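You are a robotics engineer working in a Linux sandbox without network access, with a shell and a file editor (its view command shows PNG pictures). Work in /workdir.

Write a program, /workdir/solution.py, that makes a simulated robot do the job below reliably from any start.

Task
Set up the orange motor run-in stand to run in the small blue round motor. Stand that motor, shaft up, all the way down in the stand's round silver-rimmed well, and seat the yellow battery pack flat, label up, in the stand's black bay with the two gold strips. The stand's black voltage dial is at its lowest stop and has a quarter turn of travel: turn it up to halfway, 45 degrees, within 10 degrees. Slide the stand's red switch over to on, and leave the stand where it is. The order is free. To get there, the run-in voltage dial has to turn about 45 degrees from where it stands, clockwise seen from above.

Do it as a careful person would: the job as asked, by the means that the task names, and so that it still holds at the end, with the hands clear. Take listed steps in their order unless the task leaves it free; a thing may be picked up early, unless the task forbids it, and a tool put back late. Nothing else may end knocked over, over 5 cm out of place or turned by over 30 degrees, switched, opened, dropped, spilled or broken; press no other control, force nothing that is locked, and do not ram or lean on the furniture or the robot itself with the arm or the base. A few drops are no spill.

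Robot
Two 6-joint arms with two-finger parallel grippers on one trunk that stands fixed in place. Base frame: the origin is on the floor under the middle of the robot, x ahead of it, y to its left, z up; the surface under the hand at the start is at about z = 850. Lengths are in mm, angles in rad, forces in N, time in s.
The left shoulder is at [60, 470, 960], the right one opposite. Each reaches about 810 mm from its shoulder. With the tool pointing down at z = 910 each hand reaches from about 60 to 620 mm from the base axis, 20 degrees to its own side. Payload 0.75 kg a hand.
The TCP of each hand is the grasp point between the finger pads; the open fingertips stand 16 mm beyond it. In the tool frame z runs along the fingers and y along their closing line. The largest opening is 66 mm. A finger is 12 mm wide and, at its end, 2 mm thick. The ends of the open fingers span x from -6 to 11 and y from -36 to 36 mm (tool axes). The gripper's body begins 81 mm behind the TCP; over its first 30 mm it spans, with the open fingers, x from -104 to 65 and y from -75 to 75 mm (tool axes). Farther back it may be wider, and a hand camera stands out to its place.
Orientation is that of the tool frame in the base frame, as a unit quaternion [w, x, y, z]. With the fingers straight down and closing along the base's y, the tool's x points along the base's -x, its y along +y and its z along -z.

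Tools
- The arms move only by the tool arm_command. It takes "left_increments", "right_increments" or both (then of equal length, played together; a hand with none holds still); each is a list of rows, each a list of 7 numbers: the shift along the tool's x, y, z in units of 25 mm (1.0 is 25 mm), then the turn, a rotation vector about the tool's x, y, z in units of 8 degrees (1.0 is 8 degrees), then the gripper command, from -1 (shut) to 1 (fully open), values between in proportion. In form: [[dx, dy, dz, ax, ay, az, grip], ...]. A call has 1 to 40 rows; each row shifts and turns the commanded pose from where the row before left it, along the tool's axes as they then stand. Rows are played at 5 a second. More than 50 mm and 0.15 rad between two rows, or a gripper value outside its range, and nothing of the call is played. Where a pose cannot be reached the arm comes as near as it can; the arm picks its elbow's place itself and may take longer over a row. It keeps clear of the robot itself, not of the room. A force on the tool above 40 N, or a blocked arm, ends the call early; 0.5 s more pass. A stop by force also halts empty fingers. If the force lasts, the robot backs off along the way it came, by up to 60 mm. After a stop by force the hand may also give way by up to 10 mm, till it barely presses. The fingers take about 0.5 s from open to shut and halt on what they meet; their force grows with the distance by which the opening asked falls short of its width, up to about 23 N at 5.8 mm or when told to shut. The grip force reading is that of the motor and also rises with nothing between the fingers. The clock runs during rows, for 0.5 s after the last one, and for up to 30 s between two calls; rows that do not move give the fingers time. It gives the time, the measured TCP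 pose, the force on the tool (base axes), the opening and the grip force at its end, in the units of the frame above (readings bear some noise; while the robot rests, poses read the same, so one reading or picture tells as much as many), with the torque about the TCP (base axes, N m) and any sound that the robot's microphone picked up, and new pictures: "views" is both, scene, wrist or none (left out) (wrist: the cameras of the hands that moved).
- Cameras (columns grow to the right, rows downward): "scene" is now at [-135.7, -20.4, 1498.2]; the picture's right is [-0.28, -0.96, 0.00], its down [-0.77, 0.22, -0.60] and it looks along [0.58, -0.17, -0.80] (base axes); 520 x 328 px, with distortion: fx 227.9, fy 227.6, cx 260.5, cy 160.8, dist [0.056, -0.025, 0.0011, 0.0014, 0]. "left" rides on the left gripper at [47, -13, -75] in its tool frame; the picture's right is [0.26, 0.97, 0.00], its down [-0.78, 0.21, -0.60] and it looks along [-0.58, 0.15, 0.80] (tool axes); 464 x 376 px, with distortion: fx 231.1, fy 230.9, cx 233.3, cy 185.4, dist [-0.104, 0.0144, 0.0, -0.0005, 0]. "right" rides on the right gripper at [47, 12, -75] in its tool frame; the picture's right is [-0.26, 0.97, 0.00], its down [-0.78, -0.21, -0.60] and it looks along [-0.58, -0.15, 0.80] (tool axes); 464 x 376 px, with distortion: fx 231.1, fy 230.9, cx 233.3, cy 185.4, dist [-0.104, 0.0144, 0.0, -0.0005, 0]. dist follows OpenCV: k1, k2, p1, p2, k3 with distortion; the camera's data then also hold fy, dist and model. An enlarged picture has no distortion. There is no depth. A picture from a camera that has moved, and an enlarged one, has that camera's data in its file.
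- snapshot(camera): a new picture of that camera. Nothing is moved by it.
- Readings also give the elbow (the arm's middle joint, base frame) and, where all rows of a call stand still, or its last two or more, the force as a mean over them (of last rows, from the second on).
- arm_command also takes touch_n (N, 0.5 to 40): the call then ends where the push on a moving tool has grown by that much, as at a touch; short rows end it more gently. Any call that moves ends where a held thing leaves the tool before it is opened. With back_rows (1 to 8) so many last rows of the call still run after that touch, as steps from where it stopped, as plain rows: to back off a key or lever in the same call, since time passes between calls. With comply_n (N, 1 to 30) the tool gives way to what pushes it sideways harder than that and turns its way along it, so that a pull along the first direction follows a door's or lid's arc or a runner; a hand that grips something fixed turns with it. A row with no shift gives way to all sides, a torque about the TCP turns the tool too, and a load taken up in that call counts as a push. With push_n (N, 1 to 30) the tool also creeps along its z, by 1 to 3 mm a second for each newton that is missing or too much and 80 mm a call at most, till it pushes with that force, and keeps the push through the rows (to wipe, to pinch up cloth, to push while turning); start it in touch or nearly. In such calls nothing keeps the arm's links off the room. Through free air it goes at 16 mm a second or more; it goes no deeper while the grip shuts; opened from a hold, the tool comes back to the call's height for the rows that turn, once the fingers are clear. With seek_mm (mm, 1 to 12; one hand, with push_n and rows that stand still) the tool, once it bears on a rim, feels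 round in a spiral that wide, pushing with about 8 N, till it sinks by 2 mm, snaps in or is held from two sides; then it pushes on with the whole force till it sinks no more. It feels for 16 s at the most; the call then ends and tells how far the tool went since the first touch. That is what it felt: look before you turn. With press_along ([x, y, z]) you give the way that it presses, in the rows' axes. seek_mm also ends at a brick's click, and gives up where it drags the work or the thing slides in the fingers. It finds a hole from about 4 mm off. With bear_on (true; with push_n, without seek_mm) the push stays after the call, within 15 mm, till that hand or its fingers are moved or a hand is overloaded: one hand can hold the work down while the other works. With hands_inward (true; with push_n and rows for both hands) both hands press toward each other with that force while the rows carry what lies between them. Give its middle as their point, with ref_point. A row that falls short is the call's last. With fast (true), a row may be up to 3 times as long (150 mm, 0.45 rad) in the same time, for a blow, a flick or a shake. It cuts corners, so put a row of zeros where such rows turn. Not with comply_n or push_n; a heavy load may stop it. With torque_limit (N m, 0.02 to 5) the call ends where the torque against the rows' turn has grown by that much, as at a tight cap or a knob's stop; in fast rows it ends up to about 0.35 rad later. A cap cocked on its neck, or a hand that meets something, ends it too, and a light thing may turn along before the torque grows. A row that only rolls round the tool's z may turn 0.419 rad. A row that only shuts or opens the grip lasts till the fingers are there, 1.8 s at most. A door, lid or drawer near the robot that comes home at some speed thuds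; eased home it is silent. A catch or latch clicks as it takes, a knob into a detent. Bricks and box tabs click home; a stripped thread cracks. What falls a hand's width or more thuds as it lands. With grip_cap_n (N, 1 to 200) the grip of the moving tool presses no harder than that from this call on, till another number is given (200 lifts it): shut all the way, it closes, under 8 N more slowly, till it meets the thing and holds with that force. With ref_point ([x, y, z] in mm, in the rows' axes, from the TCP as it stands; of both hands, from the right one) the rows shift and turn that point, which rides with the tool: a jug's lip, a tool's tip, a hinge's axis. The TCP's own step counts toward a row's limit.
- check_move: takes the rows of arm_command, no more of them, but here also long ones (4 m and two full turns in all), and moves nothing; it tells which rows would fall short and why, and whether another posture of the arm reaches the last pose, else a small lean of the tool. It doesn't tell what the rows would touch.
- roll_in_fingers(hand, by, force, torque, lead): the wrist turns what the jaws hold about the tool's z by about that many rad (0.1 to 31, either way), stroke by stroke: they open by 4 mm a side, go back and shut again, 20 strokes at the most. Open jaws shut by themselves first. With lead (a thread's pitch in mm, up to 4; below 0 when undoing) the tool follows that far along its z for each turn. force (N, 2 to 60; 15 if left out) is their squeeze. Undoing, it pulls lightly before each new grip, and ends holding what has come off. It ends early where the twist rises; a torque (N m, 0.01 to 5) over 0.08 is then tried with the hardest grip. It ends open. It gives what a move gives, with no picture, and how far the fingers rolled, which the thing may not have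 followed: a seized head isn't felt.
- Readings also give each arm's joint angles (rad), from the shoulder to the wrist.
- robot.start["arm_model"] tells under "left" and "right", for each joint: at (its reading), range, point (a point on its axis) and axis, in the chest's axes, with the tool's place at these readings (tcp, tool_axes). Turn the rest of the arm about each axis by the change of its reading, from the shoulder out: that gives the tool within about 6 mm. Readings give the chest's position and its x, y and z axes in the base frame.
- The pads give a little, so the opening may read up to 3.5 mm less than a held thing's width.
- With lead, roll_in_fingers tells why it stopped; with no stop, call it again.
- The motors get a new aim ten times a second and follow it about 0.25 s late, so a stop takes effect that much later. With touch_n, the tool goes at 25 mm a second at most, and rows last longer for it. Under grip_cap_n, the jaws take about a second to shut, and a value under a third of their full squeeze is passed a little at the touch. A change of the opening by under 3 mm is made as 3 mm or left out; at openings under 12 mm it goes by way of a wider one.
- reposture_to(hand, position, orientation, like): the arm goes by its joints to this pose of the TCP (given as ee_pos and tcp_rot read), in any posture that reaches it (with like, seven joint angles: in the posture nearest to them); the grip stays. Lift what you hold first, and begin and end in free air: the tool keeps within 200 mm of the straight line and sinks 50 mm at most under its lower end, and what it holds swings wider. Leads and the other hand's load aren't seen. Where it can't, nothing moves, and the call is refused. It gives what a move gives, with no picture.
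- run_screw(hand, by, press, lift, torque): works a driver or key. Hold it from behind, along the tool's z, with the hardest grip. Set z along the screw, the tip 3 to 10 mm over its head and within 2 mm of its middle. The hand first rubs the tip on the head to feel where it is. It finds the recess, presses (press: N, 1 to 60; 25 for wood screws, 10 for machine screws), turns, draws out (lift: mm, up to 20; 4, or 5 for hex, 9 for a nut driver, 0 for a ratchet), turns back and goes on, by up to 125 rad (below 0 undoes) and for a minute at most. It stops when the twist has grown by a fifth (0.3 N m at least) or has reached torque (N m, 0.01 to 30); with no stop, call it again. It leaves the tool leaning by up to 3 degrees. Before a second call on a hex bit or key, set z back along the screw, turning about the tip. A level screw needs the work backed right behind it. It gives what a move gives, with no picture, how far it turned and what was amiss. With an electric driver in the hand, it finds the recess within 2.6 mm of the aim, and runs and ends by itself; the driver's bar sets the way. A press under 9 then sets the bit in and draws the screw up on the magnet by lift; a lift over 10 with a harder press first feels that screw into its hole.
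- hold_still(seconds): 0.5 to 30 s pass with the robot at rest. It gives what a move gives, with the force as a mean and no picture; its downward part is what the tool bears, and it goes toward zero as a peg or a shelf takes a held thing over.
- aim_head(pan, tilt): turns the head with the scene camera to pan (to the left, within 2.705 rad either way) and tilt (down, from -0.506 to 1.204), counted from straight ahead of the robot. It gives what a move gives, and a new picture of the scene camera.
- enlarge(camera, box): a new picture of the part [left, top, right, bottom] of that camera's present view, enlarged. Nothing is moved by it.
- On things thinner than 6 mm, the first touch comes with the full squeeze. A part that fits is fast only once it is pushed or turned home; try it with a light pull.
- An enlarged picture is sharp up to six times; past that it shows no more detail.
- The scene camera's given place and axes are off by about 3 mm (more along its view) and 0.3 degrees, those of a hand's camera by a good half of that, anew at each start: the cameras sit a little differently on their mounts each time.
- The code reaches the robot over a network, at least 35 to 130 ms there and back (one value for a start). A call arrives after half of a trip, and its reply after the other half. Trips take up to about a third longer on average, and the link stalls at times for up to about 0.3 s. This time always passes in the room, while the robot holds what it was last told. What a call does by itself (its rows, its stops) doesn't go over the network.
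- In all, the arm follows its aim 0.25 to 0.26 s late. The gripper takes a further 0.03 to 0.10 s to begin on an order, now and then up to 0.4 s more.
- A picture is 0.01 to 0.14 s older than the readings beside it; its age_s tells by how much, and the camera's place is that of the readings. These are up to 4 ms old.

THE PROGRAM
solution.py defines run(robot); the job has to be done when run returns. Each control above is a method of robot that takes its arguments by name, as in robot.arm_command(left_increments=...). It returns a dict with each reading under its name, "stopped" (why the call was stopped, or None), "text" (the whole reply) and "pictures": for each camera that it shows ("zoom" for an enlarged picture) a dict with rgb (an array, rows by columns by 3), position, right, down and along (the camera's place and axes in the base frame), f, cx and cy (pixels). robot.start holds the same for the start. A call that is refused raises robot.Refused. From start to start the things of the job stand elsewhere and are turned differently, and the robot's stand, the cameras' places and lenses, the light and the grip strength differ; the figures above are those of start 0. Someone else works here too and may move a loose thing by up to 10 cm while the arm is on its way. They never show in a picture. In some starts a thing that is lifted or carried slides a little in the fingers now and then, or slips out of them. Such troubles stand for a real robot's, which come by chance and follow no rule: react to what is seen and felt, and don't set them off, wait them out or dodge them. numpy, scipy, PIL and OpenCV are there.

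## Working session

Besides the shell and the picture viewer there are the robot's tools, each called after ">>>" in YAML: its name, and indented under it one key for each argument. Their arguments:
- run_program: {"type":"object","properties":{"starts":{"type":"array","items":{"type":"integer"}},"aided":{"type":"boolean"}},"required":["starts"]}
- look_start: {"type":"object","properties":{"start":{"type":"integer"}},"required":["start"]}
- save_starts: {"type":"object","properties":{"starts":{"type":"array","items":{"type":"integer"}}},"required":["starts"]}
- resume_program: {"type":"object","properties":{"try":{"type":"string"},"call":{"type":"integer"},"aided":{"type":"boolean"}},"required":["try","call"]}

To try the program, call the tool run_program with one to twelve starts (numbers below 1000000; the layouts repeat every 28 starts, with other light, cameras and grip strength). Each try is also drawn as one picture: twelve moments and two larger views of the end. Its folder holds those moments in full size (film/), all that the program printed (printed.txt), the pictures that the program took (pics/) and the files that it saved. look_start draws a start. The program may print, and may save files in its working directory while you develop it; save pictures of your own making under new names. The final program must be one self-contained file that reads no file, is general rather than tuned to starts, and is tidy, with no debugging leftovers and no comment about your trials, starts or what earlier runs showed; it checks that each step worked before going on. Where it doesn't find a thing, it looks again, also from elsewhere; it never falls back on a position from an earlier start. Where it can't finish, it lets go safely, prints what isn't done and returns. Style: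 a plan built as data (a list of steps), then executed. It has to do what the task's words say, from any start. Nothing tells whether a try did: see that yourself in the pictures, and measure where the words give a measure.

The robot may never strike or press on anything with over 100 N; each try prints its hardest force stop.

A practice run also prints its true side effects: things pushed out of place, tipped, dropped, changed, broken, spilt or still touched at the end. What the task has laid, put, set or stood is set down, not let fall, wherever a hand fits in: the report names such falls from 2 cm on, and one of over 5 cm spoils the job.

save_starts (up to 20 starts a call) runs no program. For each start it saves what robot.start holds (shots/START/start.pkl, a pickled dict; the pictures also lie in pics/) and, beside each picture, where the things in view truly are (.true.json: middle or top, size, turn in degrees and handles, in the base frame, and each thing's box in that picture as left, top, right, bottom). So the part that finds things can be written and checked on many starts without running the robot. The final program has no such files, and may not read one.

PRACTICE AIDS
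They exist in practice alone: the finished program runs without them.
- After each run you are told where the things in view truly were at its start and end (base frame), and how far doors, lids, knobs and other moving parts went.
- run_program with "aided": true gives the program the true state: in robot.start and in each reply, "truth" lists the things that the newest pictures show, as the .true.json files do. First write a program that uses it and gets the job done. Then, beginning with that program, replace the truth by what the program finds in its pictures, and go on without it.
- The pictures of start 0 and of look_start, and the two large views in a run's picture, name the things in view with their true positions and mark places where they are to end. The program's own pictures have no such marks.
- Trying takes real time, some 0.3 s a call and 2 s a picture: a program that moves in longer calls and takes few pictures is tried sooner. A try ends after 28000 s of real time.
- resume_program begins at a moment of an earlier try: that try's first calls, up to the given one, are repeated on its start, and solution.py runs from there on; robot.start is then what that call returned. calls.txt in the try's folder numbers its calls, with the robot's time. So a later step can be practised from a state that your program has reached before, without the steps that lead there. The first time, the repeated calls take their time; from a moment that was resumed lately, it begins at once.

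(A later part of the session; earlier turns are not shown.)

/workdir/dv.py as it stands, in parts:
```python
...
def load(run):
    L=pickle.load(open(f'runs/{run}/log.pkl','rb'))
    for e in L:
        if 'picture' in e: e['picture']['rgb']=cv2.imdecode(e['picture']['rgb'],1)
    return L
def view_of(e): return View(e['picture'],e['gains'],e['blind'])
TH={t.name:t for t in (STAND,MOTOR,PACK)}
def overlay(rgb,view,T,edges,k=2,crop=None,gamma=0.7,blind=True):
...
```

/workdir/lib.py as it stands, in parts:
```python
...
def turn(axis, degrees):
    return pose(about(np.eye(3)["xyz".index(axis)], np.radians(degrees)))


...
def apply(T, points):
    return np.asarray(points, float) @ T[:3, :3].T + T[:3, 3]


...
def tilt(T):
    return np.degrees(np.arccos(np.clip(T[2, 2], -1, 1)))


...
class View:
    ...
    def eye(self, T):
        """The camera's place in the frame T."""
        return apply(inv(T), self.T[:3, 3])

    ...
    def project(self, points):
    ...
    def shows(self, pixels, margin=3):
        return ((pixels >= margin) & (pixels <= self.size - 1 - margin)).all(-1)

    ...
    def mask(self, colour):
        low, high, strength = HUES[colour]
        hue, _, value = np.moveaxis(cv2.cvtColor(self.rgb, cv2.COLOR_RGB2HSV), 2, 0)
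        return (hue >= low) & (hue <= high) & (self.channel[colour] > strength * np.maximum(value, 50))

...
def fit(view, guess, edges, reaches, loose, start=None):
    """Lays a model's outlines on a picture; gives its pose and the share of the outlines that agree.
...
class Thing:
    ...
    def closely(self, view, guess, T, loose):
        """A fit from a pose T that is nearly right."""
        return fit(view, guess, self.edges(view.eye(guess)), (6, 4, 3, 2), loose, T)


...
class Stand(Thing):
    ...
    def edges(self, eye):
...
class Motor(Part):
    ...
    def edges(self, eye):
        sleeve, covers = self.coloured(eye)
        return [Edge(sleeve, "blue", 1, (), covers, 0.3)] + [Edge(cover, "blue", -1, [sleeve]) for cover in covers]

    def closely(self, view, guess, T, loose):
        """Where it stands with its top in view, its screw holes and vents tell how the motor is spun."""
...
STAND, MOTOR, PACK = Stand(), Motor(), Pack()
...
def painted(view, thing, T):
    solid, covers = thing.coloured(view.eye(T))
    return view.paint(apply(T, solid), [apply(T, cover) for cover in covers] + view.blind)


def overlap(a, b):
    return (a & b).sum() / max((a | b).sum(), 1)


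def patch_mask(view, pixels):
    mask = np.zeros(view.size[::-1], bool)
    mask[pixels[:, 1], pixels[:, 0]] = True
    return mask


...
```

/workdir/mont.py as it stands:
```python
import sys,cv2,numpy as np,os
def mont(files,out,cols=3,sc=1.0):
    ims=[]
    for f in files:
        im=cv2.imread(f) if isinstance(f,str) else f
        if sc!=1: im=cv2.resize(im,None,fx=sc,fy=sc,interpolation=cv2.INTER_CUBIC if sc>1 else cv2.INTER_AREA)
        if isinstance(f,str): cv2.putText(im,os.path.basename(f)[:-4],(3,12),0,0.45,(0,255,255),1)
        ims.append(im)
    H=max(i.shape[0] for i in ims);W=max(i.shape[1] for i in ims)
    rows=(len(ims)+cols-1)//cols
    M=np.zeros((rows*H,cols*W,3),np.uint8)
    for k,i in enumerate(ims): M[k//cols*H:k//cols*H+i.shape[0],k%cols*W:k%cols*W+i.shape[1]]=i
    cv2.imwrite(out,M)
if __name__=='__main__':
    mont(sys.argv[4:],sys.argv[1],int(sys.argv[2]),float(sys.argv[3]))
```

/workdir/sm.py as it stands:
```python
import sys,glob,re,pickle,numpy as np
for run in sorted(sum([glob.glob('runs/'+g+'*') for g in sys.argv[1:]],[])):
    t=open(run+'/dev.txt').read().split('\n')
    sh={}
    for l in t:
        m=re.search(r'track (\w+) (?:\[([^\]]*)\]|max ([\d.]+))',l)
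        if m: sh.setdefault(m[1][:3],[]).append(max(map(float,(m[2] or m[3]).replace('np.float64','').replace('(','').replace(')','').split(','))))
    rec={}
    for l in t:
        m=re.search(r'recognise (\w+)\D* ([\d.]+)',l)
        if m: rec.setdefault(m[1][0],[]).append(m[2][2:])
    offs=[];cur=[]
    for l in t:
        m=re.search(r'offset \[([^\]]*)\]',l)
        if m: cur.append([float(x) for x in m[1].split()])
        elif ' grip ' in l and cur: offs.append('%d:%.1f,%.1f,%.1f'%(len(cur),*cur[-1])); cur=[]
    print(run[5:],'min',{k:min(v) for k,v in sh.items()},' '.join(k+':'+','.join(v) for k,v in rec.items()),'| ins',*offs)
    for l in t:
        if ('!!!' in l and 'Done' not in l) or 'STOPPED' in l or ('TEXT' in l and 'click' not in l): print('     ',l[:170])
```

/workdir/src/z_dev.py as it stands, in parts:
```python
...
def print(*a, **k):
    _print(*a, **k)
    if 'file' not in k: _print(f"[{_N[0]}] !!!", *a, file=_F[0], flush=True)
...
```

```bash
cd /workdir && python3 sm.py 014; echo; cut -c1-150 runs/014_start19/dev.txt | sed -n 1,150p
```

```text
014_start0 min {'bat': 0.77, 'sta': 0.91, 'mot': 0.85} s:96,86 b:85,80 m:88,85 | ins 7:-0.4,-0.4,1.0 7:-0.9,-0.0,0.1
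014_start1 min {'bat': 0.76, 'sta': 0.87, 'mot': 0.82} s:95,86 b:85,74 m:84,84 | ins 6:-0.4,-1.1,5.0 7:-0.6,-1.3,-0.1
014_start14 min {'bat': 0.75, 'sta': 0.9, 'mot': 0.92} s:92,84 b:73,85,85,73 m:91,98 | ins 6:-0.5,-0.7,4.6 7:-0.2,-0.4,0.4
014_start16 min {'bat': 0.83, 'sta': 0.95, 'mot': 0.87} s:76,74 b:77,88 m:92,98 | ins 6:0.6,-2.0,5.4 7:-1.0,0.1,0.2
014_start17 min {'bat': 0.82, 'sta': 0.94, 'mot': 0.77} s:94,87 b:82,86 m:92,94 | ins 7:0.4,-0.8,0.6 11:0.2,-0.6,1.8
014_start18 min {'bat': 0.83, 'sta': 0.84, 'mot': 0.88} s:96,87 b:86,80 m:89,86 | ins 6:-0.1,0.2,6.4 12:0.2,0.1,0.0
014_start19 min {'bat': 0.6, 'sta': 0.88, 'mot': 0.85} s:86,84,85,78 b:82,81,80,54,81,55,79,80,56,82,23,80,56,79,77 m:32,29,87,95 | ins 6:-0.3,-0.9,4.1 7:-0.1,1.2,0.1
      [72] !!! Trouble before the battery pack lies in the bay: it isn't clear how the battery pack lies
      [99] !!! Trouble before the battery pack lies in the bay: the battery pack is no longer where it was seen
014_start2 min {'bat': 0.85, 'sta': 0.96, 'mot': 0.84} s:95,90,88 b:94,91 m:32,93,96,30,94,95 | ins 6:0.6,0.8,1.7 8:-0.6,-0.4,-0.1
      [80] STOPPED stopped in row 6 (right hand): the held thing left the tool; the commanded pose is now the measured one
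      [80] !!! Trouble before the motor stands in the well: the right arm was stopped: stopped in row 6 (right hand): the held thing left the tool; the commanded pose is now th
014_start3 min {'bat': 0.73, 'sta': 0.95, 'mot': 0.91} s:95,87 b:78,75 m:93,95 | ins 6:-0.4,-0.8,5.3 7:0.2,-0.2,0.4
014_start4 min {'bat': 0.76, 'sta': 0.94, 'mot': 0.92} s:95,88 b:87,81,89,86 m:42,93,97 | ins 6:-0.6,0.1,6.1 7:-0.1,-0.2,0.1
014_start5 min {'bat': 0.73, 'sta': 0.85, 'mot': 0.85} s:90,90,80 b:85,71,87,85,72 m:86,86 | ins 6:0.6,-0.8,5.1 7:0.2,0.2,-0.0
      [48] !!! Trouble before the battery pack lies in the bay: the battery pack is no longer where it was seen
014_start7 min {'bat': 0.77, 'sta': 0.86, 'mot': 0.84} s:13,76,12,68 b:67,32,33,80 m:82,79 | ins 6:0.9,-0.4,6.0 13:0.3,-0.1,2.0

[1] t4 l move [-55.9 346.6  -5.1] 29.9deg err [-3.3 -0.5  0.7] 1.3deg F [ 8. -5.  7.] w 66.1
[2] t6 r move [ -99.6 -140.4   -7.1] 30.0deg err [ 0.7 -0.7  0.5] 0.7deg F [8. 6. 6.] w 66.1
[4]   recognise stand 0.86 [394.2 -93.8 850. ] tilt 0 hd -90
[8]   recognise battery pack 0.82 [308.4 100.5 850. ] tilt 0 hd 67
[8] next_carry 6.1 left hd -23 lean 20 -> [338.2  40.8 850. ] hd -105 lean 20 w 30
[9] t14 l move [  56.2 -287.6 -156.7] 20.1deg err [-0.6 -1.7 -8.6] 1.4deg F [-6. 13. -1.] w 56.0
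[11]   recognise battery pack 0.81 [314.3 105.4 846.7] tilt 1 hd 69
[12]   track battery [0.85] [314.7 105.5 846. ] tilt 1.7 hd 69.6 d [ 0.4  0.2 -0.6]
[13]   track battery [0.86] [314.7 105.4 845.9] tilt 1.5 hd 69.5 d [-0.  -0.1 -0.1]
[14] t16 l move [ 18.3   0.3 -31.5] 2.8deg err [ 0.3 -1.3  2.4] 0.3deg F [ 0. -2.  6.] w 56.0
[16]   track battery [0.87] [315.7 104.3 847.5] tilt 1.3 hd 69.1 d [ 1.  -1.1  1.6]
[17] t18 l move [  7.1  -0.8 -19.7] 0.0deg err [0.5 0.6 0.1] 0.2deg F [ 1. -4.  8.] w 56.0
[19]   track battery [0.89] [316.3 104.1 847.7] tilt 1.4 hd 69.2 d [ 0.6 -0.2  0.2]
[20] t19 l move [  3.3  -2.  -10.4] 0.0deg err [-0.5  1.5 -1.7] 0.6deg F [-8. 11.  2.] w 56.0
[22]   track battery [0.84] [317.  104.1 848. ] tilt 1.4 hd 69.2 d [ 0.7 -0.1  0.3]
[23] t20 l move [ 2.7 -2.2 -2.7] 2.0deg err [ 0.3 -1.6  0.6] 0.4deg F [ 2. -5.  5.] w 56.0
[25]   track battery [0.83] [317.  103.9 848. ] tilt 1.3 hd 69.3 d [-0.  -0.2 -0. ]
[26] grip (0,) w 29.0 f 33.4 F [1.9, -3.5, 6.6]
[27] t24 l move [ 0.  0. 30.] 0.0deg err [ 0.5  2.6 -0.4] 0.5deg F [ -1.   1. -10.] w 29.0
[29]   track battery max 0.78 of 4 [317.3 104.7 877.6] tilt 1.1 hd 69.2 d [-0.1 -0.8  0.1]
[30] t26 l move [ 0.  0. 42.] 0.0deg err [-0.1  0.5 -0.1] 0.2deg F [  2.   2. -10.] w 29.0
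[31] t31 l move [ 24.7 -63.7   0.1] 84.4deg err [ 0.5 -0.7 -0.9] 0.1deg F [-13.  15.  -5.] w 29.0
[32] t32 l move [ -0.3   0.9 -40.7] 0.1deg err [ 0.1 -1.4  2.6] 0.7deg F [ 4. -3.  6.] w 29.0
[34]   track battery [0.89] [338.2  38.8 880.4] tilt 0.8 hd -14.9 d [-0.  -0.3 -0.3]
[35] t34 l move [  0.1   1.6 -21.3] 0.8deg err [-0.7 -0.3 -1.2] 0.3deg F [ 1. -2.  5.] w 29.0
[36] t36 l move [ 0.  0. -3.] 0.0deg err [ 0.1 -0.1  0.3] 0.2deg F [ 3. -2.  5.] w 29.0
[37] t36 l move [ 0.  0. -3.] 0.0deg err [ 0.2 -0.4 -0.1] 0.0deg F [ 2. -4.  6.] w 29.0
[38] t37 l move [ 0.  0. -3.] 0.0deg err [ 0.1 -0.2  2.5] 0.2deg F [-1.  2.  8.] w 29.0
[39] grip (55.0,) w 54.9 f 0.0 F [2.6, -2.0, 6.3]
[40] t42 l move [ 7.2 23.6 65.5] 0.0deg err [-0.9  0.9 -4.8] 0.9deg F [-1.  1. -9.] w 54.9
[41] t44 l move [ 0.  0. 39.] 0.0deg err [0.2 0.9 0.3] 0.2deg F [ -0.   0. -10.] w 54.9
[42] t48 l move [-116.1  331.2  125.7] 76.8deg err [-1.1  1.2  4.2] 2.0deg F [ 8. -4.  7.] w 54.9
[46]   recognise battery pack 0.80 [331.9  40.4 850. ] tilt 0 hd -17
[46] next_carry 1.1 right hd 73 lean 30 -> [407.9 -43.7 878. ] hd 0 lean 30 w 30
[47] t54 r move [  89.5  401.7 -156.5] 51.9deg err [ -5.8   0.3 -11.4] 1.8deg F [ -6. -14.   0.] w 56.0
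[48] t55 r move [ 5.9 -0.4  1. ] 1.8deg err [-0.4  1.6  0.5] 0.4deg F [ 8. 16. -1.] w 56.0
[50]   recognise battery pack 0.54 [336.7  45.5 851.6] tilt 4 hd 165
[51]   track battery max 0.62 of 4 [337.5  46.  850.6] tilt 4.7 hd 164.5 d [ 0.9  0.5 -1. ]
[51] next_carry 4.6 left hd -106 lean 38 -> [407.9 -43.7 878. ] hd 0 lean 40 w 30
[52] t58 r move [ 0.   0.  39.9] 0.0deg err [-0.3 -0.3 -0.6] 0.5deg F [ 1.  2. -9.] w 56.0
[53] t62 r move [ -89.6 -402.2  126.6] 52.2deg err [-2.6  2.4  4.5] 2.2deg F [8. 4. 6.] w 56.0
[54] t68 l move [ 116.1 -305.9 -160.2] 83.7deg err [-9.1 -4.3 -9.6] 2.4deg F [-10.  11.   2.] w 54.9
[55] t69 l move [ 9.3  4.5 -6.5] 2.4deg err [ 0.4 -0.8  1.3] 0.3deg F [ 1. -1.  5.] w 54.9
[57]   recognise battery pack 0.81 [337.6  36.2 852.9] tilt 3 hd -16
[58]   track battery [0.86] [337.4  36.1 853. ] tilt 3.4 hd -15.7 d [-0.2 -0.1  0.1]
[58] next_carry 1.1 right hd 74 lean 28 -> [407.9 -43.7 878. ] hd 0 lean 30 w 30
[59] t72 l move [ 0.   0.  44.8] 0.0deg err [ 0.6  2.3 -1.6] 0.0deg F [ -0.  -1. -10.] w 54.9
[60] t77 l move [-116.2  303.   127.6] 84.6deg err [-0.8  1.3  3.7] 1.6deg F [ 8. -5.  7.] w 54.9
[61] t82 r move [ 103.8  396.  -160.5] 49.8deg err [  1.2  -3.4 -10.3] 1.7deg F [ -8. -14.  -1.] w 56.0
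[62] t82 r move [-1.1  3.2  4.3] 1.6deg err [-0.1  1.2 -2.4] 0.2deg F [11. 16.  0.] w 56.0
[64]   recognise battery pack 0.55 [338.4  43.8 849.9] tilt 4 hd 164
[65]   track battery max 0.66 of 4 [338.7  44.5 848.7] tilt 4.6 hd 164.3 d [ 0.4  0.7 -1.1]
[65] next_carry 4.6 left hd -106 lean 38 -> [407.9 -43.7 878. ] hd 0 lean 40 w 30
[66] t85 r move [ 0.   0.  38.4] 0.0deg err [-2.3 -0.3 -0.6] 0.2deg F [ 3.  1. -8.] w 56.0
[67] t89 r move [ -98.9 -399.1  126.6] 51.5deg err [-2.7 -0.1  3.1] 1.9deg F [8. 5. 6.] w 56.0
[68] t95 l move [ 117.2 -307.5 -159.7] 84.7deg err [-5.6 -3.8 -7.7] 1.1deg F [-9.  7.  1.] w 54.9
[69] t96 l move [  5.8   4.  -10.4] 1.1deg err [ 1.  -1.  -0.1] 0.4deg F [ 3. -2.  7.] w 54.9
[71]   recognise battery pack 0.79 [337.9  36.  853. ] tilt 3 hd -15
[72]   track battery [0.84] [337.7  36.  853.4] tilt 3.4 hd -15.8 d [-0.2  0.1  0.4]
[72] !!! Trouble before the battery pack lies in the bay: it isn't clear how the battery pack lies
[73] grip (80.9,) w 65.8 f 0.1 F [3.0, -2.2, 4.9]
[74] t100 l move [ 0.   0.  49.7] 0.0deg err [-1.5  1.4 -1. ] 0.2deg F [-1. -0. -9.] w 65.8
[75] t106 l move [-116.   305.2  127. ] 85.3deg err [-1.7  3.4  3.2] 1.7deg F [ 8. -4.  6.] w 65.8
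[77]   recognise stand 0.84 [394.2 -93.7 850. ] tilt 0 hd -90
[81]   recognise battery pack 0.80 [331.9  40.4 850. ] tilt 0 hd -17
[81] next_carry 1.1 right hd 73 lean 30 -> [408.2 -43.7 878. ] hd 0 lean 30 w 30
[82] t114 r move [  92.9  401.1 -159.1] 50.9deg err [ -2.9   2.3 -11.9] 1.8deg F [-5. -8.  2.] w 56.0
[83] t115 r move [ 3.  -2.4  1.5] 1.8deg err [-0.7  0.3 -1. ] 0.3deg F [11. 15. -1.] w 56.0
[85]   recognise battery pack 0.56 [337.   45.4 851.4] tilt 4 hd 165
[86]   track battery max 0.6 of 4 [337.5  45.8 850.5] tilt 4.6 hd 164.5 d [ 0.5  0.5 -0.8]
[86] next_carry 4.5 left hd -105 lean 38 -> [408.2 -43.7 878. ] hd 0 lean 40 w 30
[87] t118 r move [ 0.   0.  41.4] 0.0deg err [-0.7 -0.4 -1.9] 0.3deg F [-0.  1. -8.] w 56.0
[88] t122 r move [ -88.9 -400.8  127.9] 52.3deg err [-3.8 -0.7  5.8] 2.4deg F [7. 6. 6.] w 56.0
[89] t128 l move [ 116.7 -308.4 -159.2] 84.2deg err [-9.5 -6.1 -9.8] 2.5deg F [-10.  10.   1.] w 56.0
[90] t129 l move [ 9.8  6.3 -6.3] 2.5deg err [ 0.1 -1.2 -0.8] 0.4deg F [ 8. -6.  2.] w 56.0
[92]   recognise battery pack 0.82 [337.8  36.4 853.2] tilt 3 hd -15
[93]   track battery [0.84] [337.6  36.2 853.3] tilt 3.5 hd -15.8 d [-0.2 -0.2  0.1]
[93] next_carry 1.1 right hd 74 lean 28 -> [408.2 -43.7 878. ] hd 0 lean 30 w 30
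[94] t131 l move [ 0.   0.  46.9] 0.0deg err [ 1.3  2.6 -0.8] 0.3deg F [-2. -0. -9.] w 56.0
[95] t137 l move [-116.7  303.4  126.8] 84.5deg err [-1.2  1.3  3.5] 2.0deg F [ 9. -4.  7.] w 56.0
[96] t141 r move [ 105.2  399.2 -161.8] 50.5deg err [ -0.6  -1.5 -15. ] 2.2deg F [ -8. -13.   0.] w 56.0
[97] t142 r move [0.7 1.3 9.2] 2.2deg err [-0.7  1.6 -1.9] 0.2deg F [11. 17. -0.] w 56.0
[99]   recognise battery pack 0.23 [345.2  42.2 849.8] tilt 4 hd 74
[99] !!! Trouble before the battery pack lies in the bay: the battery pack is no longer where it was seen
[100] grip (82.0,) w 66.1 f 0.2 F [10.3, 16.6, -0.2]
[101] t146 r move [ 0.   0.  37.5] 0.0deg err [-0.1  0.  -0.9] 0.3deg F [-0.  0. -8.] w 66.1
[102] t150 r move [-100.3 -399.4  126.9] 51.4deg err [-5.4 -0.   4.1] 2.4deg F [8. 5. 6.] w 66.1
[104]   recognise stand 0.85 [394.2 -93.7 850. ] tilt 0 hd -90
[108]   recognise battery pack 0.80 [332.   40.4 850. ] tilt 0 hd -17
[108] next_carry 1.1 right hd 73 lean 30 -> [408.2 -43.7 878. ] hd 0 lean 30 w 30
[109] t158 r move [  95.5  401.  -160.1] 50.3deg err [  1.3  -0.2 -15.9] 2.2deg F [ -8. -13.   0.] w 56.0
[110] t159 r move [-1.2  0.1  5.5] 2.1deg err [-0.2  1.  -1.4] 0.2deg F [10. 16. -1.] w 56.0
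[112]   recognise battery pack 0.56 [337.   45.4 851.5] tilt 5 hd 165
[113]   track battery max 0.62 of 4 [337.4  46.1 850.5] tilt 4.5 hd 164.5 d [ 0.4  0.6 -1. ]
[113] next_carry 4.6 left hd -105 lean 38 -> [408.2 -43.7 878. ] hd 0 lean 40 w 30
[114] t161 r move [ 0.   0.  41.8] 0.0deg err [-2.6 -1.3 -0.8] 0.4deg F [ 0.  0. -8.] w 56.0
[115] t165 r move [ -87.4 -400.6  126.8] 51.9deg err [-2.9  3.1  3.3] 2.6deg F [8. 5. 6.] w 56.0
[116] t171 l move [ 116.2 -305.9 -159.5] 84.1deg err [-6.4 -3.2 -9.6] 1.8deg F [-10.  10.   1.] w 56.0
[117] t172 l move [ 6.7  3.4 -6.7] 1.8deg err [ 1.  -1.1  1.8] 0.6deg F [ 2. -2.  5.] w 56.0
[119]   recognise battery pack 0.79 [337.6  35.8 853. ] tilt 3 hd -15
[120]   track battery [0.85] [337.4  35.7 853.2] tilt 3.5 hd -15.8 d [-0.2 -0.1  0.2]
[120] next_carry 1.1 right hd 74 lean 28 -> [408.2 -43.7 878. ] hd 0 lean 30 w 30
[121] t175 l move [ 0.   0.  44.5] 0.0deg err [-1.1  0.9 -2.5] 0.6deg F [-0.  1. -9.] w 56.0
[122] t180 l move [-115.2  304.6  128.5] 84.5deg err [-1.3  1.8  3.4] 1.2deg F [ 8. -4.  6.] w 56.0
[123] t185 r move [ 104.   394.9 -159.3] 49.4deg err [  0.4  -0.2 -11.2] 1.7deg F [ -9. -13.  -0.] w 56.0
[124] t186 r move [-0.3  0.1  5.4] 1.7deg err [-0.1  0.7 -1.8] 0.3deg F [10. 17. -2.] w 56.0
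[126]   recognise battery pack 0.77 [338.5  44.3 848.8] tilt 3 hd -16
[127]   track battery [0.81] [338.9  45.  848. ] tilt 4.3 hd -15.8 d [ 0.4  0.7 -0.8]
[128]   track battery [0.81] [339.   45.1 848. ] tilt 4.7 hd -16.0 d [ 0.1  0.1 -0.1]
[129] t188 r move [ -3.   22.8 -35.1] 8.1deg err [ 0.5 -1.4  1.7] 0.2deg F [3. 1. 7.] w 56.0
[131]   track battery max 0.67 of 4 [334.1  46.7 850.7] tilt 4.3 hd -15.1 d [-4.8  1.6  2.7]
[132] t190 r move [ -0.7  12.4 -16. ] 0.0deg err [-0.6 -1.2 -1.5] 0.3deg F [ -6. -13.   3.] w 56.0
[134]   track battery max 0.65 of 4 [333.1  47.  850.4] tilt 4.1 hd -15.0 d [-1.   0.3 -0.2]
[135] t192 r move [ 1.7  7.1 -8. ] 0.0deg err [-0.1  1.1  1.2] 0.2deg F [ -7. -14.   2.] w 56.0
[137]   track battery max 0.66 of 4 [332.7  46.8 850.4] tilt 4.1 hd -14.9 d [-0.4 -0.2 -0. ]
[138] t193 r move [ 0.7  1.1 -5.5] 0.0deg err [-0.6  0.6 -0.1] 0.0deg F [ -7. -14.   3.] w 56.0
[140]   track battery max 0.65 of 4 [332.3  46.7 850.3] tilt 4.1 hd -14.9 d [-0.3 -0.1 -0.1]
[141] grip (0,) w 28.7 f 33.2 F [-6.6, -11.1, 0.3]
[142] t197 r move [ 0.  0. 30.] 0.0deg err [-0.6 -0.2 -6.4] 0.2deg F [  1.  -0. -10.] w 28.7
[144]   track battery max 0.61 of 4 [330.7  47.6 874.3] tilt 3.9 hd -14.9 d [-0.1 -0.8 -0.2]
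[145] t199 r move [ 0.   0.  46.7] 0.0deg err [-0.5  0.7  2.3] 0.0deg F [  1.   0. -10.] w 28.7
[146] t203 r move [ 76.7 -87.6   3.9] 75.2deg err [-3.7  1.2  1.7] 1.1deg F [-10. -17.  -3.] w 28.7
[148]   track battery [0.8] [404.5 -42.5 929.2] tilt 0.4 hd -89.6 d [0.3 0.1 0.6]
[147]   track stand max 0.99 of 4 [403.6 -85.7 854. ] tilt 3.7 hd -87.0 d [9.4 8.  4. ]
[148] offset [ 6.9 -6.1 46.8] rv[-4.  -0.4 -2.6] in hand [ 8.   0.1 22.7]
[149] t206 r move [  5.    6.9 -14.7] 4.8deg err [ 0.6 -1.  -0.9] 0.3deg F [3. 3. 5.] w 28.7
[151]   track battery max 0.79 of 4 [411.7 -36.3 913.9] tilt 3.7 hd -87.3 d [-0.   0.1 -0.1]
[150]   track stand [1.0] [401.6 -85.  853.9] tilt 3.5 hd -86.6 d [-2.   0.7 -0.1]
[151] offset [ 1.9  2.6 31. ] rv[ 0.1 -0.5 -0.7] in hand [ 8.1  0.1 22.7]
[152] t207 r move [-2.3  1.8 -7.2] 0.0deg err [0.5 0.4 1.9] 0.2deg F [-0. -1.  4.] w 28.7
[154]   track battery max 0.79 of 4 [409.9 -34.4 908.3] tilt 3.7 hd -87.6 d [ 0.  -0.4 -0.3]
[153]   track stand [1.0] [401.2 -84.8 853.7] tilt 3.4 hd -86.5 d [-0.4  0.2 -0.2]
[154] offset [ 0.1  0.9 25.6] rv[ 0.3 -0.6 -1.1] in hand [ 8.2 -0.3 23. ]
[155] t209 r move [-0.5  0.1 -7.7] 0.0deg err [-0.2  0.1  0.5] 0.2deg F [2. 2. 6.] w 28.7
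[157]   track battery [0.85] [409.3 -34.2 901. ] tilt 3.9 hd -87.6 d [ 0.  -0.1 -0. ]
[156]   track stand [1.0] [400.6 -84.6 853.7] tilt 3.4 hd -86.4 d [-0.6  0.1  0. ]
[157] offset [ 0.1  0.6 18.4] rv[ 0.5 -0.5 -1.2] in hand [ 8.2 -0.3 23.1]
[158] t210 r move [-0.3  0.1 -5.4] 0.0deg err [ 0.1 -0.1  0.1] 0.1deg F [2. 2. 5.] w 28.7
[160]   track battery [0.85] [409.2 -33.6 895.9] tilt 4.0 hd -87.2 d [0.  0.6 0.2]
[159]   track stand [0.99] [400.1 -84.4 853.7] tilt 3.3 hd -86.3 d [-0.6  0.3 -0. ]
[160] offset [-0.2  0.7 13.2] rv[ 0.7 -0.2 -0.8] in hand [ 8.1  0.3 23. ]
[161] t212 r move [-0.2 -0.2 -8.2] 0.0deg err [-0.1 -0.2 -1.8] 0.2deg F [-0. -2.  4.] w 28.7
[163]   track battery [0.92] [407.6 -33.6 886.4] tilt 3.0 hd -87.0 d [-1.2  0.5  0.5]
[162]   track stand [1.0] [399.6 -84.4 853.4] tilt 3.2 hd -86.3 d [-0.5 -0.  -0.3]
[163] offset [-0.3 -0.9  4.1] rv[-0.1 -0.4 -0.7] in hand [ 8.8  0.9 21.9]
[164] grip (33.7,) w 33.9 f 0.1 F [-3.5, -6.5, 2.5]
[165] t215 r move [0. 0. 6.] 0.0deg err [-0.4  0.2 -2.4] 0.1deg F [  2.   0. -10.] w 33.9
[166] grip (59.9,) w 59.8 f 0.0 F [0.2, -1.5, -8.2]
[167] t220 r move [-38.8  -0.9  58.2] 0.0deg err [-0.4 -0.5  2.5] 0.4deg F [ 4.  4. -7.] w 59.8
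[168]   track stand [0.99] [403.2 -81.4 857.2] tilt 3.6 hd -86.8 d [3.6 3.  3.8]
```

```bash
cd /workdir && cat q3.py dv.py && python3 q3.py 014_start19 3 50 51 64 99 126 137 && echo ok
```

```text
from dv import *
import sys
L=load(sys.argv[1]); ns=set(map(int,sys.argv[3:])); ims=[]; seen=set()
for e in L:
    if e['kind'] in('track','recognise') and e['n'] in ns and e['n'] not in seen:
        seen.add(e['n']); v=view_of(e); th=TH[e['thing']]
        im=overlay(e['picture']['rgb'],v,e['T'] if e['T'] is not None else e.get('guess'),th.edges,1,gamma=1.0)
        cv2.putText(im,str(e['n']),(5,20),0,0.6,(0,0,255),2); ims.append(im)
mont(ims,'v/a.png',int(sys.argv[2]),0.8)
import json,pickle,glob,os
from lib import *
from mont import mont
np.set_printoptions(precision=2,suppress=True,linewidth=200)
def heading(T): return np.degrees(np.arctan2(T[1, 0], T[0, 0]))
def pic(run,name):
    p=json.load(open(f'runs/{run}/pics/{name}.json')); p['rgb']=cv2.imread(f'runs/{run}/pics/{name}.png')[...,::-1].copy(); return p
def load(run):
    L=pickle.load(open(f'runs/{run}/log.pkl','rb'))
    for e in L:
        if 'picture' in e: e['picture']['rgb']=cv2.imdecode(e['picture']['rgb'],1)
    return L
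def view_of(e): return View(e['picture'],e['gains'],e['blind'])
TH={t.name:t for t in (STAND,MOTOR,PACK)}
def overlay(rgb,view,T,edges,k=2,crop=None,gamma=0.7,blind=True):
    im=(255*(rgb[...,::-1]/255.)**gamma).astype(np.uint8); im=cv2.resize(im,None,fx=k,fy=k,interpolation=cv2.INTER_CUBIC)
    P=lambda q:tuple(np.round((np.clip(q,-2000,2000)+.5)*k-.5).astype(int).tolist())
    if blind:
      for s in view.blind:
        o=view.outline(s); o=np.vstack([np.linspace(a,b,8) for a,b in zip(o,np.roll(o,-1,0))])
        cv2.polylines(im,[np.array([P(q) for q in view.project(o)])],True,(255,0,255),1)
    if T is not None:
      for e in edges(apply(inv(T),view.T[:3,3])):
        for q in edge_points(view,T,e,3)[1]: cv2.circle(im,P(q),1,(0,255,0),-1)
    if crop is not None: im=im[crop[1]*k:crop[3]*k,crop[0]*k:crop[2]*k]
    return im
ok
```

View /workdir/v/a.png

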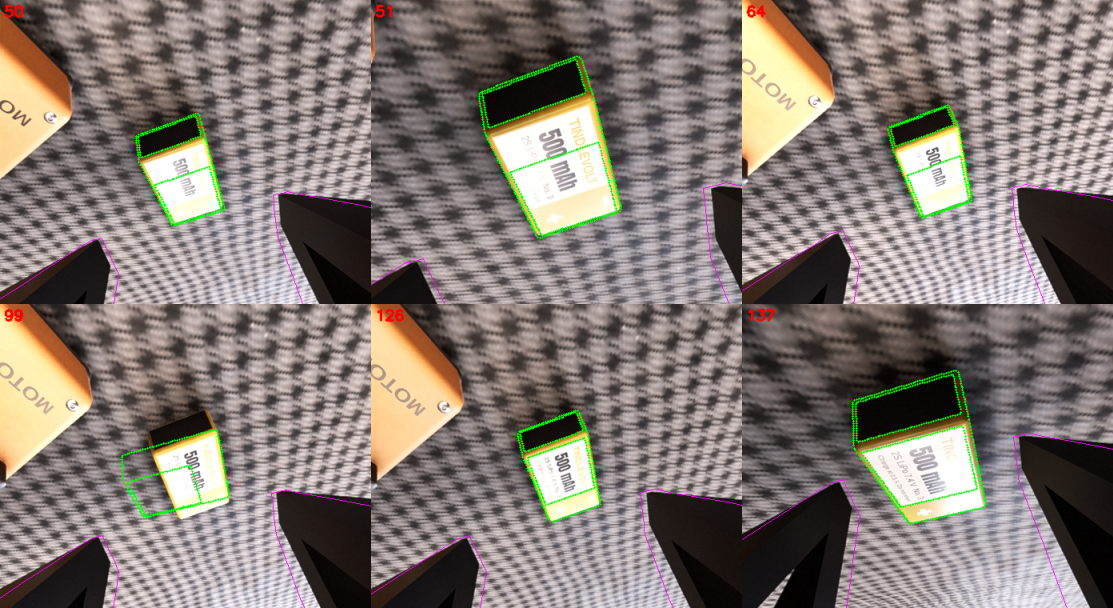

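```bash
cd /workdir && cat > q7.py <<'E'
from dv import *
import sys
ims=[]
for spec in sys.argv[2:]:
    run,ns=spec.split(':'); L=load(run)
    for n in map(int,ns.split(',')):
        e=next(e for e in L if e.get('n')==n and 'picture' in e); v=view_of(e); th=TH[e['thing']]
        im=overlay(e['picture']['rgb'],v,e['T'],th.edges,1,gamma=1.0); cv2.putText(im,spec[:12]+' '+str(n),(5,20),0,0.6,(0,0,255),2)
        m=np.repeat(v.mask(th.colour)[...,None],3,2).astype(np.uint8)*120
        if 'args' in e: px=e['args'][1]; m[px[:,1],px[:,0]]=255
        ims+=[im,m]; print(spec,n,e['gains'],e.get('score'))
mont(ims,'v/a.png',int(sys.argv[1]),0.7)
E
cut -c1-150 runs/014_start5/dev.txt | sed -n 40,60p;  grep recog runs/014_start7/dev.txt; python3 q7.py 4 014_start19:50,99,126 013_start6:8,14 014_start7:4
```

```text
[57]   recognise battery pack 0.85 [337.  122.1 850. ] tilt 0 hd -42
[57] next_carry 2.0 left hd 48 lean 30 -> [408.7  -0.3 878. ] hd -0 lean 30 w 30
[58] t76 l move [  82.1 -308.5 -161.5] 82.3deg err [-4.  -3.4 -8.5] 1.5deg F [-5. 19. -3.] w 54.9
[59] t77 l move [ 4.1  3.4 -1.9] 1.5deg err [-1.4 -0.8 -1.7] 0.3deg F [  8. -20.  -1.] w 54.9
[61]   recognise battery pack 0.72 [335.  136.1 841.1] tilt 6 hd -44
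[62]   track battery [0.8] [334.6 136.3 841.2] tilt 6.4 hd -43.9 d [-0.3  0.2  0. ]
[63]   track battery max 0.79 of 4 [334.6 136.2 841.1] tilt 6.4 hd -44.0 d [ 0. -0. -0.]
[64] t80 l move [ 16.2  27.2 -35.3] 6.4deg err [0.1 0.1 1.5] 0.2deg F [-1.  0.  2.] w 54.9
[66]   track battery max 0.82 of 4 [337.  134.5 844. ] tilt 6.0 hd -43.6 d [ 2.4 -1.7  2.9]
[67] t82 l move [  7.    6.1 -16.4] 0.0deg err [ 0.2 -0.5  4.8] 0.5deg F [ 1. -4.  5.] w 54.9
[69]   track battery [0.8] [337.8 134.6 844.9] tilt 5.8 hd -43.4 d [0.8 0.1 0.9]
[70] t84 l move [  3.3   4.5 -13.8] 0.0deg err [-1.   0.  -0.2] 0.0deg F [ 2. -4.  5.] w 54.9
[72]   track battery max 0.77 of 4 [339.5 134.8 845.3] tilt 5.9 hd -43.1 d [1.7 0.2 0.4]
[73] t85 l move [2.8 0.3 0.6] 0.0deg err [ 0.3  0.6 -1.7] 0.3deg F [-9. 15. -0.] w 54.9
[75]   track battery max 0.76 of 4 [339.3 134.8 845.8] tilt 5.9 hd -43.1 d [-0.2 -0.   0.5]
[76] t87 l move [ 0.7  1.2 -2.3] 0.0deg err [-0.  -0.7  0.6] 0.2deg F [ 1. -5.  5.] w 54.9
[78]   track battery max 0.75 of 4 [339.6 134.8 845.8] tilt 5.9 hd -43.1 d [ 0.3  0.1 -0. ]
[79] grip (0,) w 28.8 f 33.2 F [2.1, -7.3, 9.2]
[80] t91 l move [ 0.  0. 30.] 0.0deg err [ 0.4  1.6 -2.6] 0.5deg F [-1.  1. -9.] w 28.8
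[82]   track battery max 0.73 of 4 [340.9 135.9 873.4] tilt 5.7 hd -43.3 d [ 0.1 -0.9  0.2]
[83] t93 l move [ 0.  0. 47.] 0.0deg err [ 0.4 -0.1  0. ] 0.2deg F [-1.  2. -9.] w 28.8
[4]   recognise stand 0.13 [114.7 759.9 850. ] tilt 0 hd -102
[6]   recognise stand 0.76 [448.9   2.3 850. ] tilt 0 hd -90
[10]   recognise battery pack 0.67 [408.3 252.8 850. ] tilt 0 hd -130
[12]   recognise battery pack 0.32 [523.5   1.4 850. ] tilt 0 hd -0
[12]   recognise battery pack 0.33 [497.7   0.6 876. ] tilt 0 hd -0
[15]   recognise battery pack 0.80 [413.8 249.1 848.7] tilt 3 hd -132
[63]   recognise motor 0.82 [ 423.3 -209.6  850. ] tilt 0 hd 37
[66]   recognise motor 0.79 [ 431.9 -210.5  857.7] tilt 2 hd 39
[177]   recognise stand 0.12 [113.9 756.2 850. ] tilt 0 hd -103
[178]   recognise stand 0.68 [449.1   1.2 850. ] tilt 0 hd -90
014_start19:50,99,126 50 [0.95 1.03 1.03] 0.5438856971874165
014_start19:50,99,126 99 [0.95 1.03 1.03] 0.22933050716677628
014_start19:50,99,126 126 [0.95 1.03 1.03] 0.771647060973819
013_start6:8,14 8 [1.01 1.02 0.97] 0.6336274306210058
013_start6:8,14 14 [1.1  1.01 0.91] 0.6948059232742794
014_start7:4 4 [0.96 1.02 1.02] 0.12996428228123943
```

View /workdir/v/a.png

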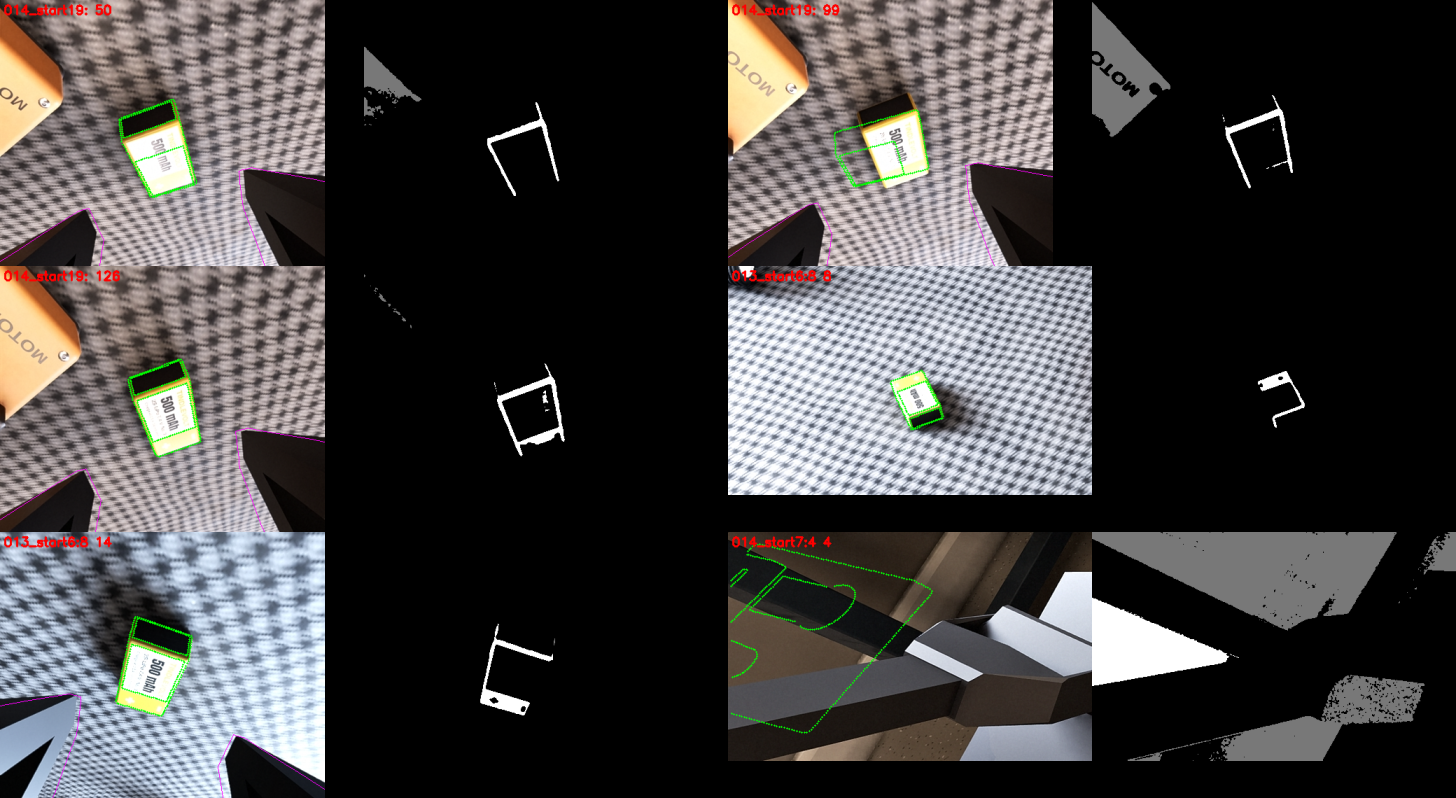

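```bash
cd /workdir && cat > q8.py <<'E'
from dv import *
import sys
# raw colours of pack's top strip, label and table for all logged pack views
rows=[]
for run in sorted(glob.glob('runs/01[34]*')):
    L=load(run[5:]); seen=set()
    for e in L:
        if e.get('thing')=='battery pack' and e['T'] is not None and e['kind']=='track' and tilt(e['T'])<10:
            v=view_of(e); T=e['T']
            def col(pts):
                px=np.round(v.project(apply(T,pts))).astype(int); px=px[v.shows(px)]
                return np.median(e['picture']['rgb'][px[:,1],px[:,0]],0) if len(px) else np.zeros(3)
            s=col([(x,y,17) for x in (-4,-2,0,2,4) for y in (12,14,16,18,20)]); l=col([(x,y,17) for x in range(-12,13,2) for y in (-21,-20,7,8)])
            rows.append((run[5:],e['n'],s,l,e['gains']))
def yel(c): return (c[1]-c[2]-0.85*(c[0]-c[1]))/max(c.max(),50)
import itertools
for run,g in itertools.groupby(rows,key=lambda r:r[0]):
    g=list(g); w=min(g,key=lambda r:yel(r[2]*r[4])); cl=lambda c:np.minimum(c*w[4],255*w[4].min())
    print(run,w[1],w[2],w[3],w[4],'strip %.2f label %.2f | clipped: %.2f %.2f'%(yel(w[2]*w[4]),yel(w[3]*w[4]),yel(cl(w[2])),yel(cl(w[3]))))
E
python3 q8.py; cut -c1-150 runs/014_start5/dev.txt | sed -n 25,40p
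```

```text
013_start10 37 [252. 209.  59.] [229.  218.  210.5] [0.94 1.03 1.04] strip 0.57 label 0.05 | clipped: 0.57 0.05
013_start11 30 [234. 187.  57.] [255.  254.  253.5] [0.98 1.03 1.  ] strip 0.46 label 0.07 | clipped: 0.46 0.00
013_start12 29 [184. 149.  54.] [191. 185. 187.] [1.03 1.04 0.94] strip 0.40 label 0.07 | clipped: 0.40 0.07
013_start13 30 [179. 148.  47.] [209.  214.5 218. ] [1.04 1.02 0.95] strip 0.41 label 0.06 | clipped: 0.41 0.06
013_start15 14 [251. 217. 131.] [255. 254. 246.] [0.94 1.02 1.05] strip 0.30 label 0.06 | clipped: 0.30 0.00
013_start6 28 [255. 255. 138.] [255. 255. 255.] [1.1  1.01 0.91] strip 0.40 label 0.03 | clipped: 0.46 0.00
013_start8 29 [239. 218.  84.] [222. 225. 216.] [1.03 1.   0.97] strip 0.47 label 0.07 | clipped: 0.47 0.07
013_start9 156 [241. 214.  77.] [255.  255.  242.5] [0.97 1.   1.02] strip 0.50 label 0.05 | clipped: 0.50 0.00
014_start0 38 [227. 186.  48.] [213.  207.5 200.5] [0.95 1.02 1.03] strip 0.54 label 0.06 | clipped: 0.54 0.06
014_start1 30 [221. 194. 100.] [212.5 209.  203.5] [0.98 1.02 1.  ] strip 0.37 label 0.06 | clipped: 0.37 0.06
014_start14 14 [238. 216.  93.] [247. 248. 248.] [1.   1.02 0.98] strip 0.48 label 0.06 | clipped: 0.48 0.04
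014_start16 30 [255. 224.  76.] [237.5 235.  222. ] [0.95 1.01 1.04] strip 0.55 label 0.07 | clipped: 0.55 0.07
014_start17 26 [248. 227. 100.] [255. 255. 254.] [1.02 1.02 0.96] strip 0.47 label 0.06 | clipped: 0.50 0.00
014_start18 26 [235. 202.  81.] [228. 219. 211.] [0.95 1.03 1.03] strip 0.50 label 0.07 | clipped: 0.50 0.07
014_start19 113 [254. 253. 254.] [255. 255. 254.] [0.95 1.03 1.03] strip 0.05 label 0.07 | clipped: 0.00 0.00
014_start2 30 [133. 119.  48.] [114.  116.5 118.5] [1.01 1.03 0.98] strip 0.49 label 0.07 | clipped: 0.49 0.07
014_start3 56 [217. 193.  69.] [239. 241. 234.] [0.99 1.   1.01] strip 0.49 label 0.04 | clipped: 0.49 0.04
014_start4 12 [239. 221. 159.] [249. 246. 243.] [0.97 1.02 1.01] strip 0.26 label 0.06 | clipped: 0.26 0.03
014_start5 12 [242. 238. 189.] [243.  238.  236.5] [0.98 1.01 1.01] strip 0.21 label 0.01 | clipped: 0.21 0.01
014_start7 33 [161. 124.  30.] [216.  214.5 209. ] [1.03 1.02 0.96] strip 0.39 label 0.06 | clipped: 0.39 0.06
[35] t37 l move [ -0.4   0.1 -21.2] 0.8deg err [0.3 0.1 0.9] 0.4deg F [ 3. -2.  7.] w 28.8
[36] t38 l move [ 0.  0. -3.] 0.0deg err [ 0.1 -0.5  2.6] 0.3deg F [ 4. -2. 12.] w 28.8
[37] grip (54.8,) w 54.9 f 0.1 F [1.6, -1.0, 5.2]
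[38] t43 l move [18.4 16.5 65.5] 0.0deg err [ 0.1  0.1 -6.2] 0.8deg F [ -1.  -1. -10.] w 54.9
[39] t45 l move [ 0.   0.  37.7] 0.0deg err [-0.2  0.7  0.7] 0.0deg F [-1.  1. -9.] w 54.9
[40] t51 l move [-74.8 330.8 125.3] 106.1deg err [-2.4  1.3  5.5] 1.7deg F [ 9. -5.  7.] w 54.9
[44]   recognise battery pack 0.87 [280.  49. 850.] tilt 0 hd -43
[44] next_carry 1.9 right hd 47 lean 30 -> [408.7  -0.3 878. ] hd -0 lean 30 w 30
[45] t58 r move [  23.3  420.8 -156.8] 33.3deg err [-8.8  2.1 -9.9] 1.3deg F [ -3. -14.   0.] w 56.1
[46] t59 r move [ 8.8 -2.1 -0.5] 1.3deg err [-1.7  0.8 -0. ] 0.3deg F [ 4. 17. -1.] w 56.1
[48] !!! Trouble before the battery pack lies in the bay: the battery pack is no longer where it was seen
[49] grip (82.1,) w 66.0 f 0.0 F [4.7, 14.9, 0.0]
[50] t62 r move [ 0.   0.  39.9] 0.0deg err [ 0.6 -0.3 -0.5] 0.3deg F [ 0.  0. -8.] w 66.0
[51] t67 r move [ -21.8 -419.5  126.5] 34.5deg err [-1.9  0.8  4.1] 2.0deg F [8. 5. 5.] w 66.0
[53]   recognise stand 0.90 [394.6 -50.2 850. ] tilt 0 hd -90
[57]   recognise battery pack 0.85 [337.  122.1 850. ] tilt 0 hd -42
```

```bash
cd /workdir && cat ed.py && cat > t9.py <<'E'
from dv import *
import sys,time
# margin between the logged best pose and its twin, for pack recognitions
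for run in sorted(sum([glob.glob('runs/'+g+'*') for g in sys.argv[1:]],[])):
    L=load(run[5:]); out=[]
    for e in L:
        if e['kind']=='recognise' and e['thing']=='battery pack' and e['score']>0.45:
            v=view_of(e); place,pixels,level,loose=e['args'][:4]; patch=patch_mask(v,pixels); r=[]
            for g in (e['T'],e['T']@turn('z',180)):
                T,_=fit(v,g,PACK.edges(v.eye(g)),(10,6),loose); T,sh=PACK.closely(v,g,T,loose); r.append((sh,overlap(painted(v,PACK,T),patch)))
            out.append('%d%s %.2f/%.2f~%.2f/%.2f'%(e['n'],'H' if loose[1]<1 else 'w',*r[0],*r[1]))
    print(run[5:],' | '.join(out))
E
python3 t9.py 013 014
```

```text
def sub(p,*pairs):
    p='/workdir/src/'+p; s=open(p).read()
    for a,b in zip(pairs[::2],pairs[1::2]):
        assert s.count(a)==1,(s.count(a),a)
        s=s.replace(a,b)
    open(p,'w').write(s)
def span(p,a,b,new):
    p='/workdir/src/'+p; s=open(p).read(); i=s.index(a); j=s.index(b,i) if b else len(s)
    open(p,'w').write(s[:i]+new+s[j:])
013_start10 8H 0.79/0.85~0.62/0.50 | 12w 1.00/0.75~0.80/0.29
013_start11 8H 0.80/0.75~0.64/0.25 | 12w 0.88/0.75~0.65/0.31
013_start12 8H 0.73/0.80~0.57/0.49 | 11w 0.79/0.77~0.58/0.30
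013_start13 8H 0.71/0.85~0.55/0.51 | 12w 0.98/0.73~0.72/0.32
013_start15 8H 0.87/0.86~0.69/0.42 | 12w 0.72/0.66~0.54/0.25
013_start6 8H 0.66/0.57~0.46/0.16 | 14w 0.70/0.68~0.52/0.22
013_start8 8H 0.83/0.71~0.59/0.27 | 12w 0.78/0.77~0.57/0.29
013_start9 8H 0.91/0.83~0.71/0.39 | 12w 0.80/0.74~0.56/0.31
014_start0 8H 0.87/0.82~0.73/0.43 | 12w 0.84/0.79~0.62/0.31
014_start1 8H 0.85/0.82~0.64/0.36 | 12w 0.76/0.71~0.56/0.24
014_start14 8H 0.65/0.87~0.53/0.48 | 12w 0.86/0.80~0.70/0.28 | 48H 0.86/0.81~0.65/0.34 | 52w 0.75/0.70~0.57/0.28
014_start16 8H 0.73/0.84~0.55/0.44 | 12w 0.92/0.77~0.71/0.30
014_start17 8H 0.82/0.83~0.62/0.43 | 12w 0.91/0.74~0.69/0.28
014_start18 8H 0.91/0.77~0.69/0.33 | 12w 0.85/0.72~0.63/0.30
014_start19 8H 0.84/0.77~0.70/0.40 | 11w 0.83/0.78~0.73/0.28 | 46H 0.79/0.81~0.62/0.45 | 50w 0.65/0.35~0.75/0.41 | 57w 0.83/0.79~0.64/0.35 | 64w 0.66/0.37~0.75/0.42 | 71w 0.77/0.80~0.67/0.36 | 81H 0.79/0.81~0.63/0.45 | 85w 0.65/0.34~0.75/0.39 | 92w 0.83/0.80~0.63/0.36 | 108H 0.78/0.81~0.64/0.45 | 112w 0.66/0.35~0.75/0.42 | 119w 0.78/0.79~0.64/0.36 | 126w 0.88/0.55~0.66/0.33
014_start2 8H 0.97/0.87~0.79/0.49 | 12w 0.99/0.76~0.78/0.34
014_start3 8H 0.79/0.76~0.59/0.27 | 12w 0.75/0.75~0.55/0.29
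014_start4 8H 0.87/0.87~0.67/0.50 | 11w 0.81/0.80~0.74/0.28 | 51H 0.82/0.85~0.62/0.49 | 54w 0.89/0.81~0.67/0.30
014_start5 8H 0.84/0.88~0.64/0.44 | 11w 0.78/0.52~0.72/0.34 | 44H 0.87/0.87~0.65/0.41 | 57H 0.85/0.86~0.61/0.40 | 61w 0.73/0.70~0.54/0.24
014_start7 10H 0.59/0.81~0.48/0.45 | 15w 0.82/0.76~0.61/0.27
```

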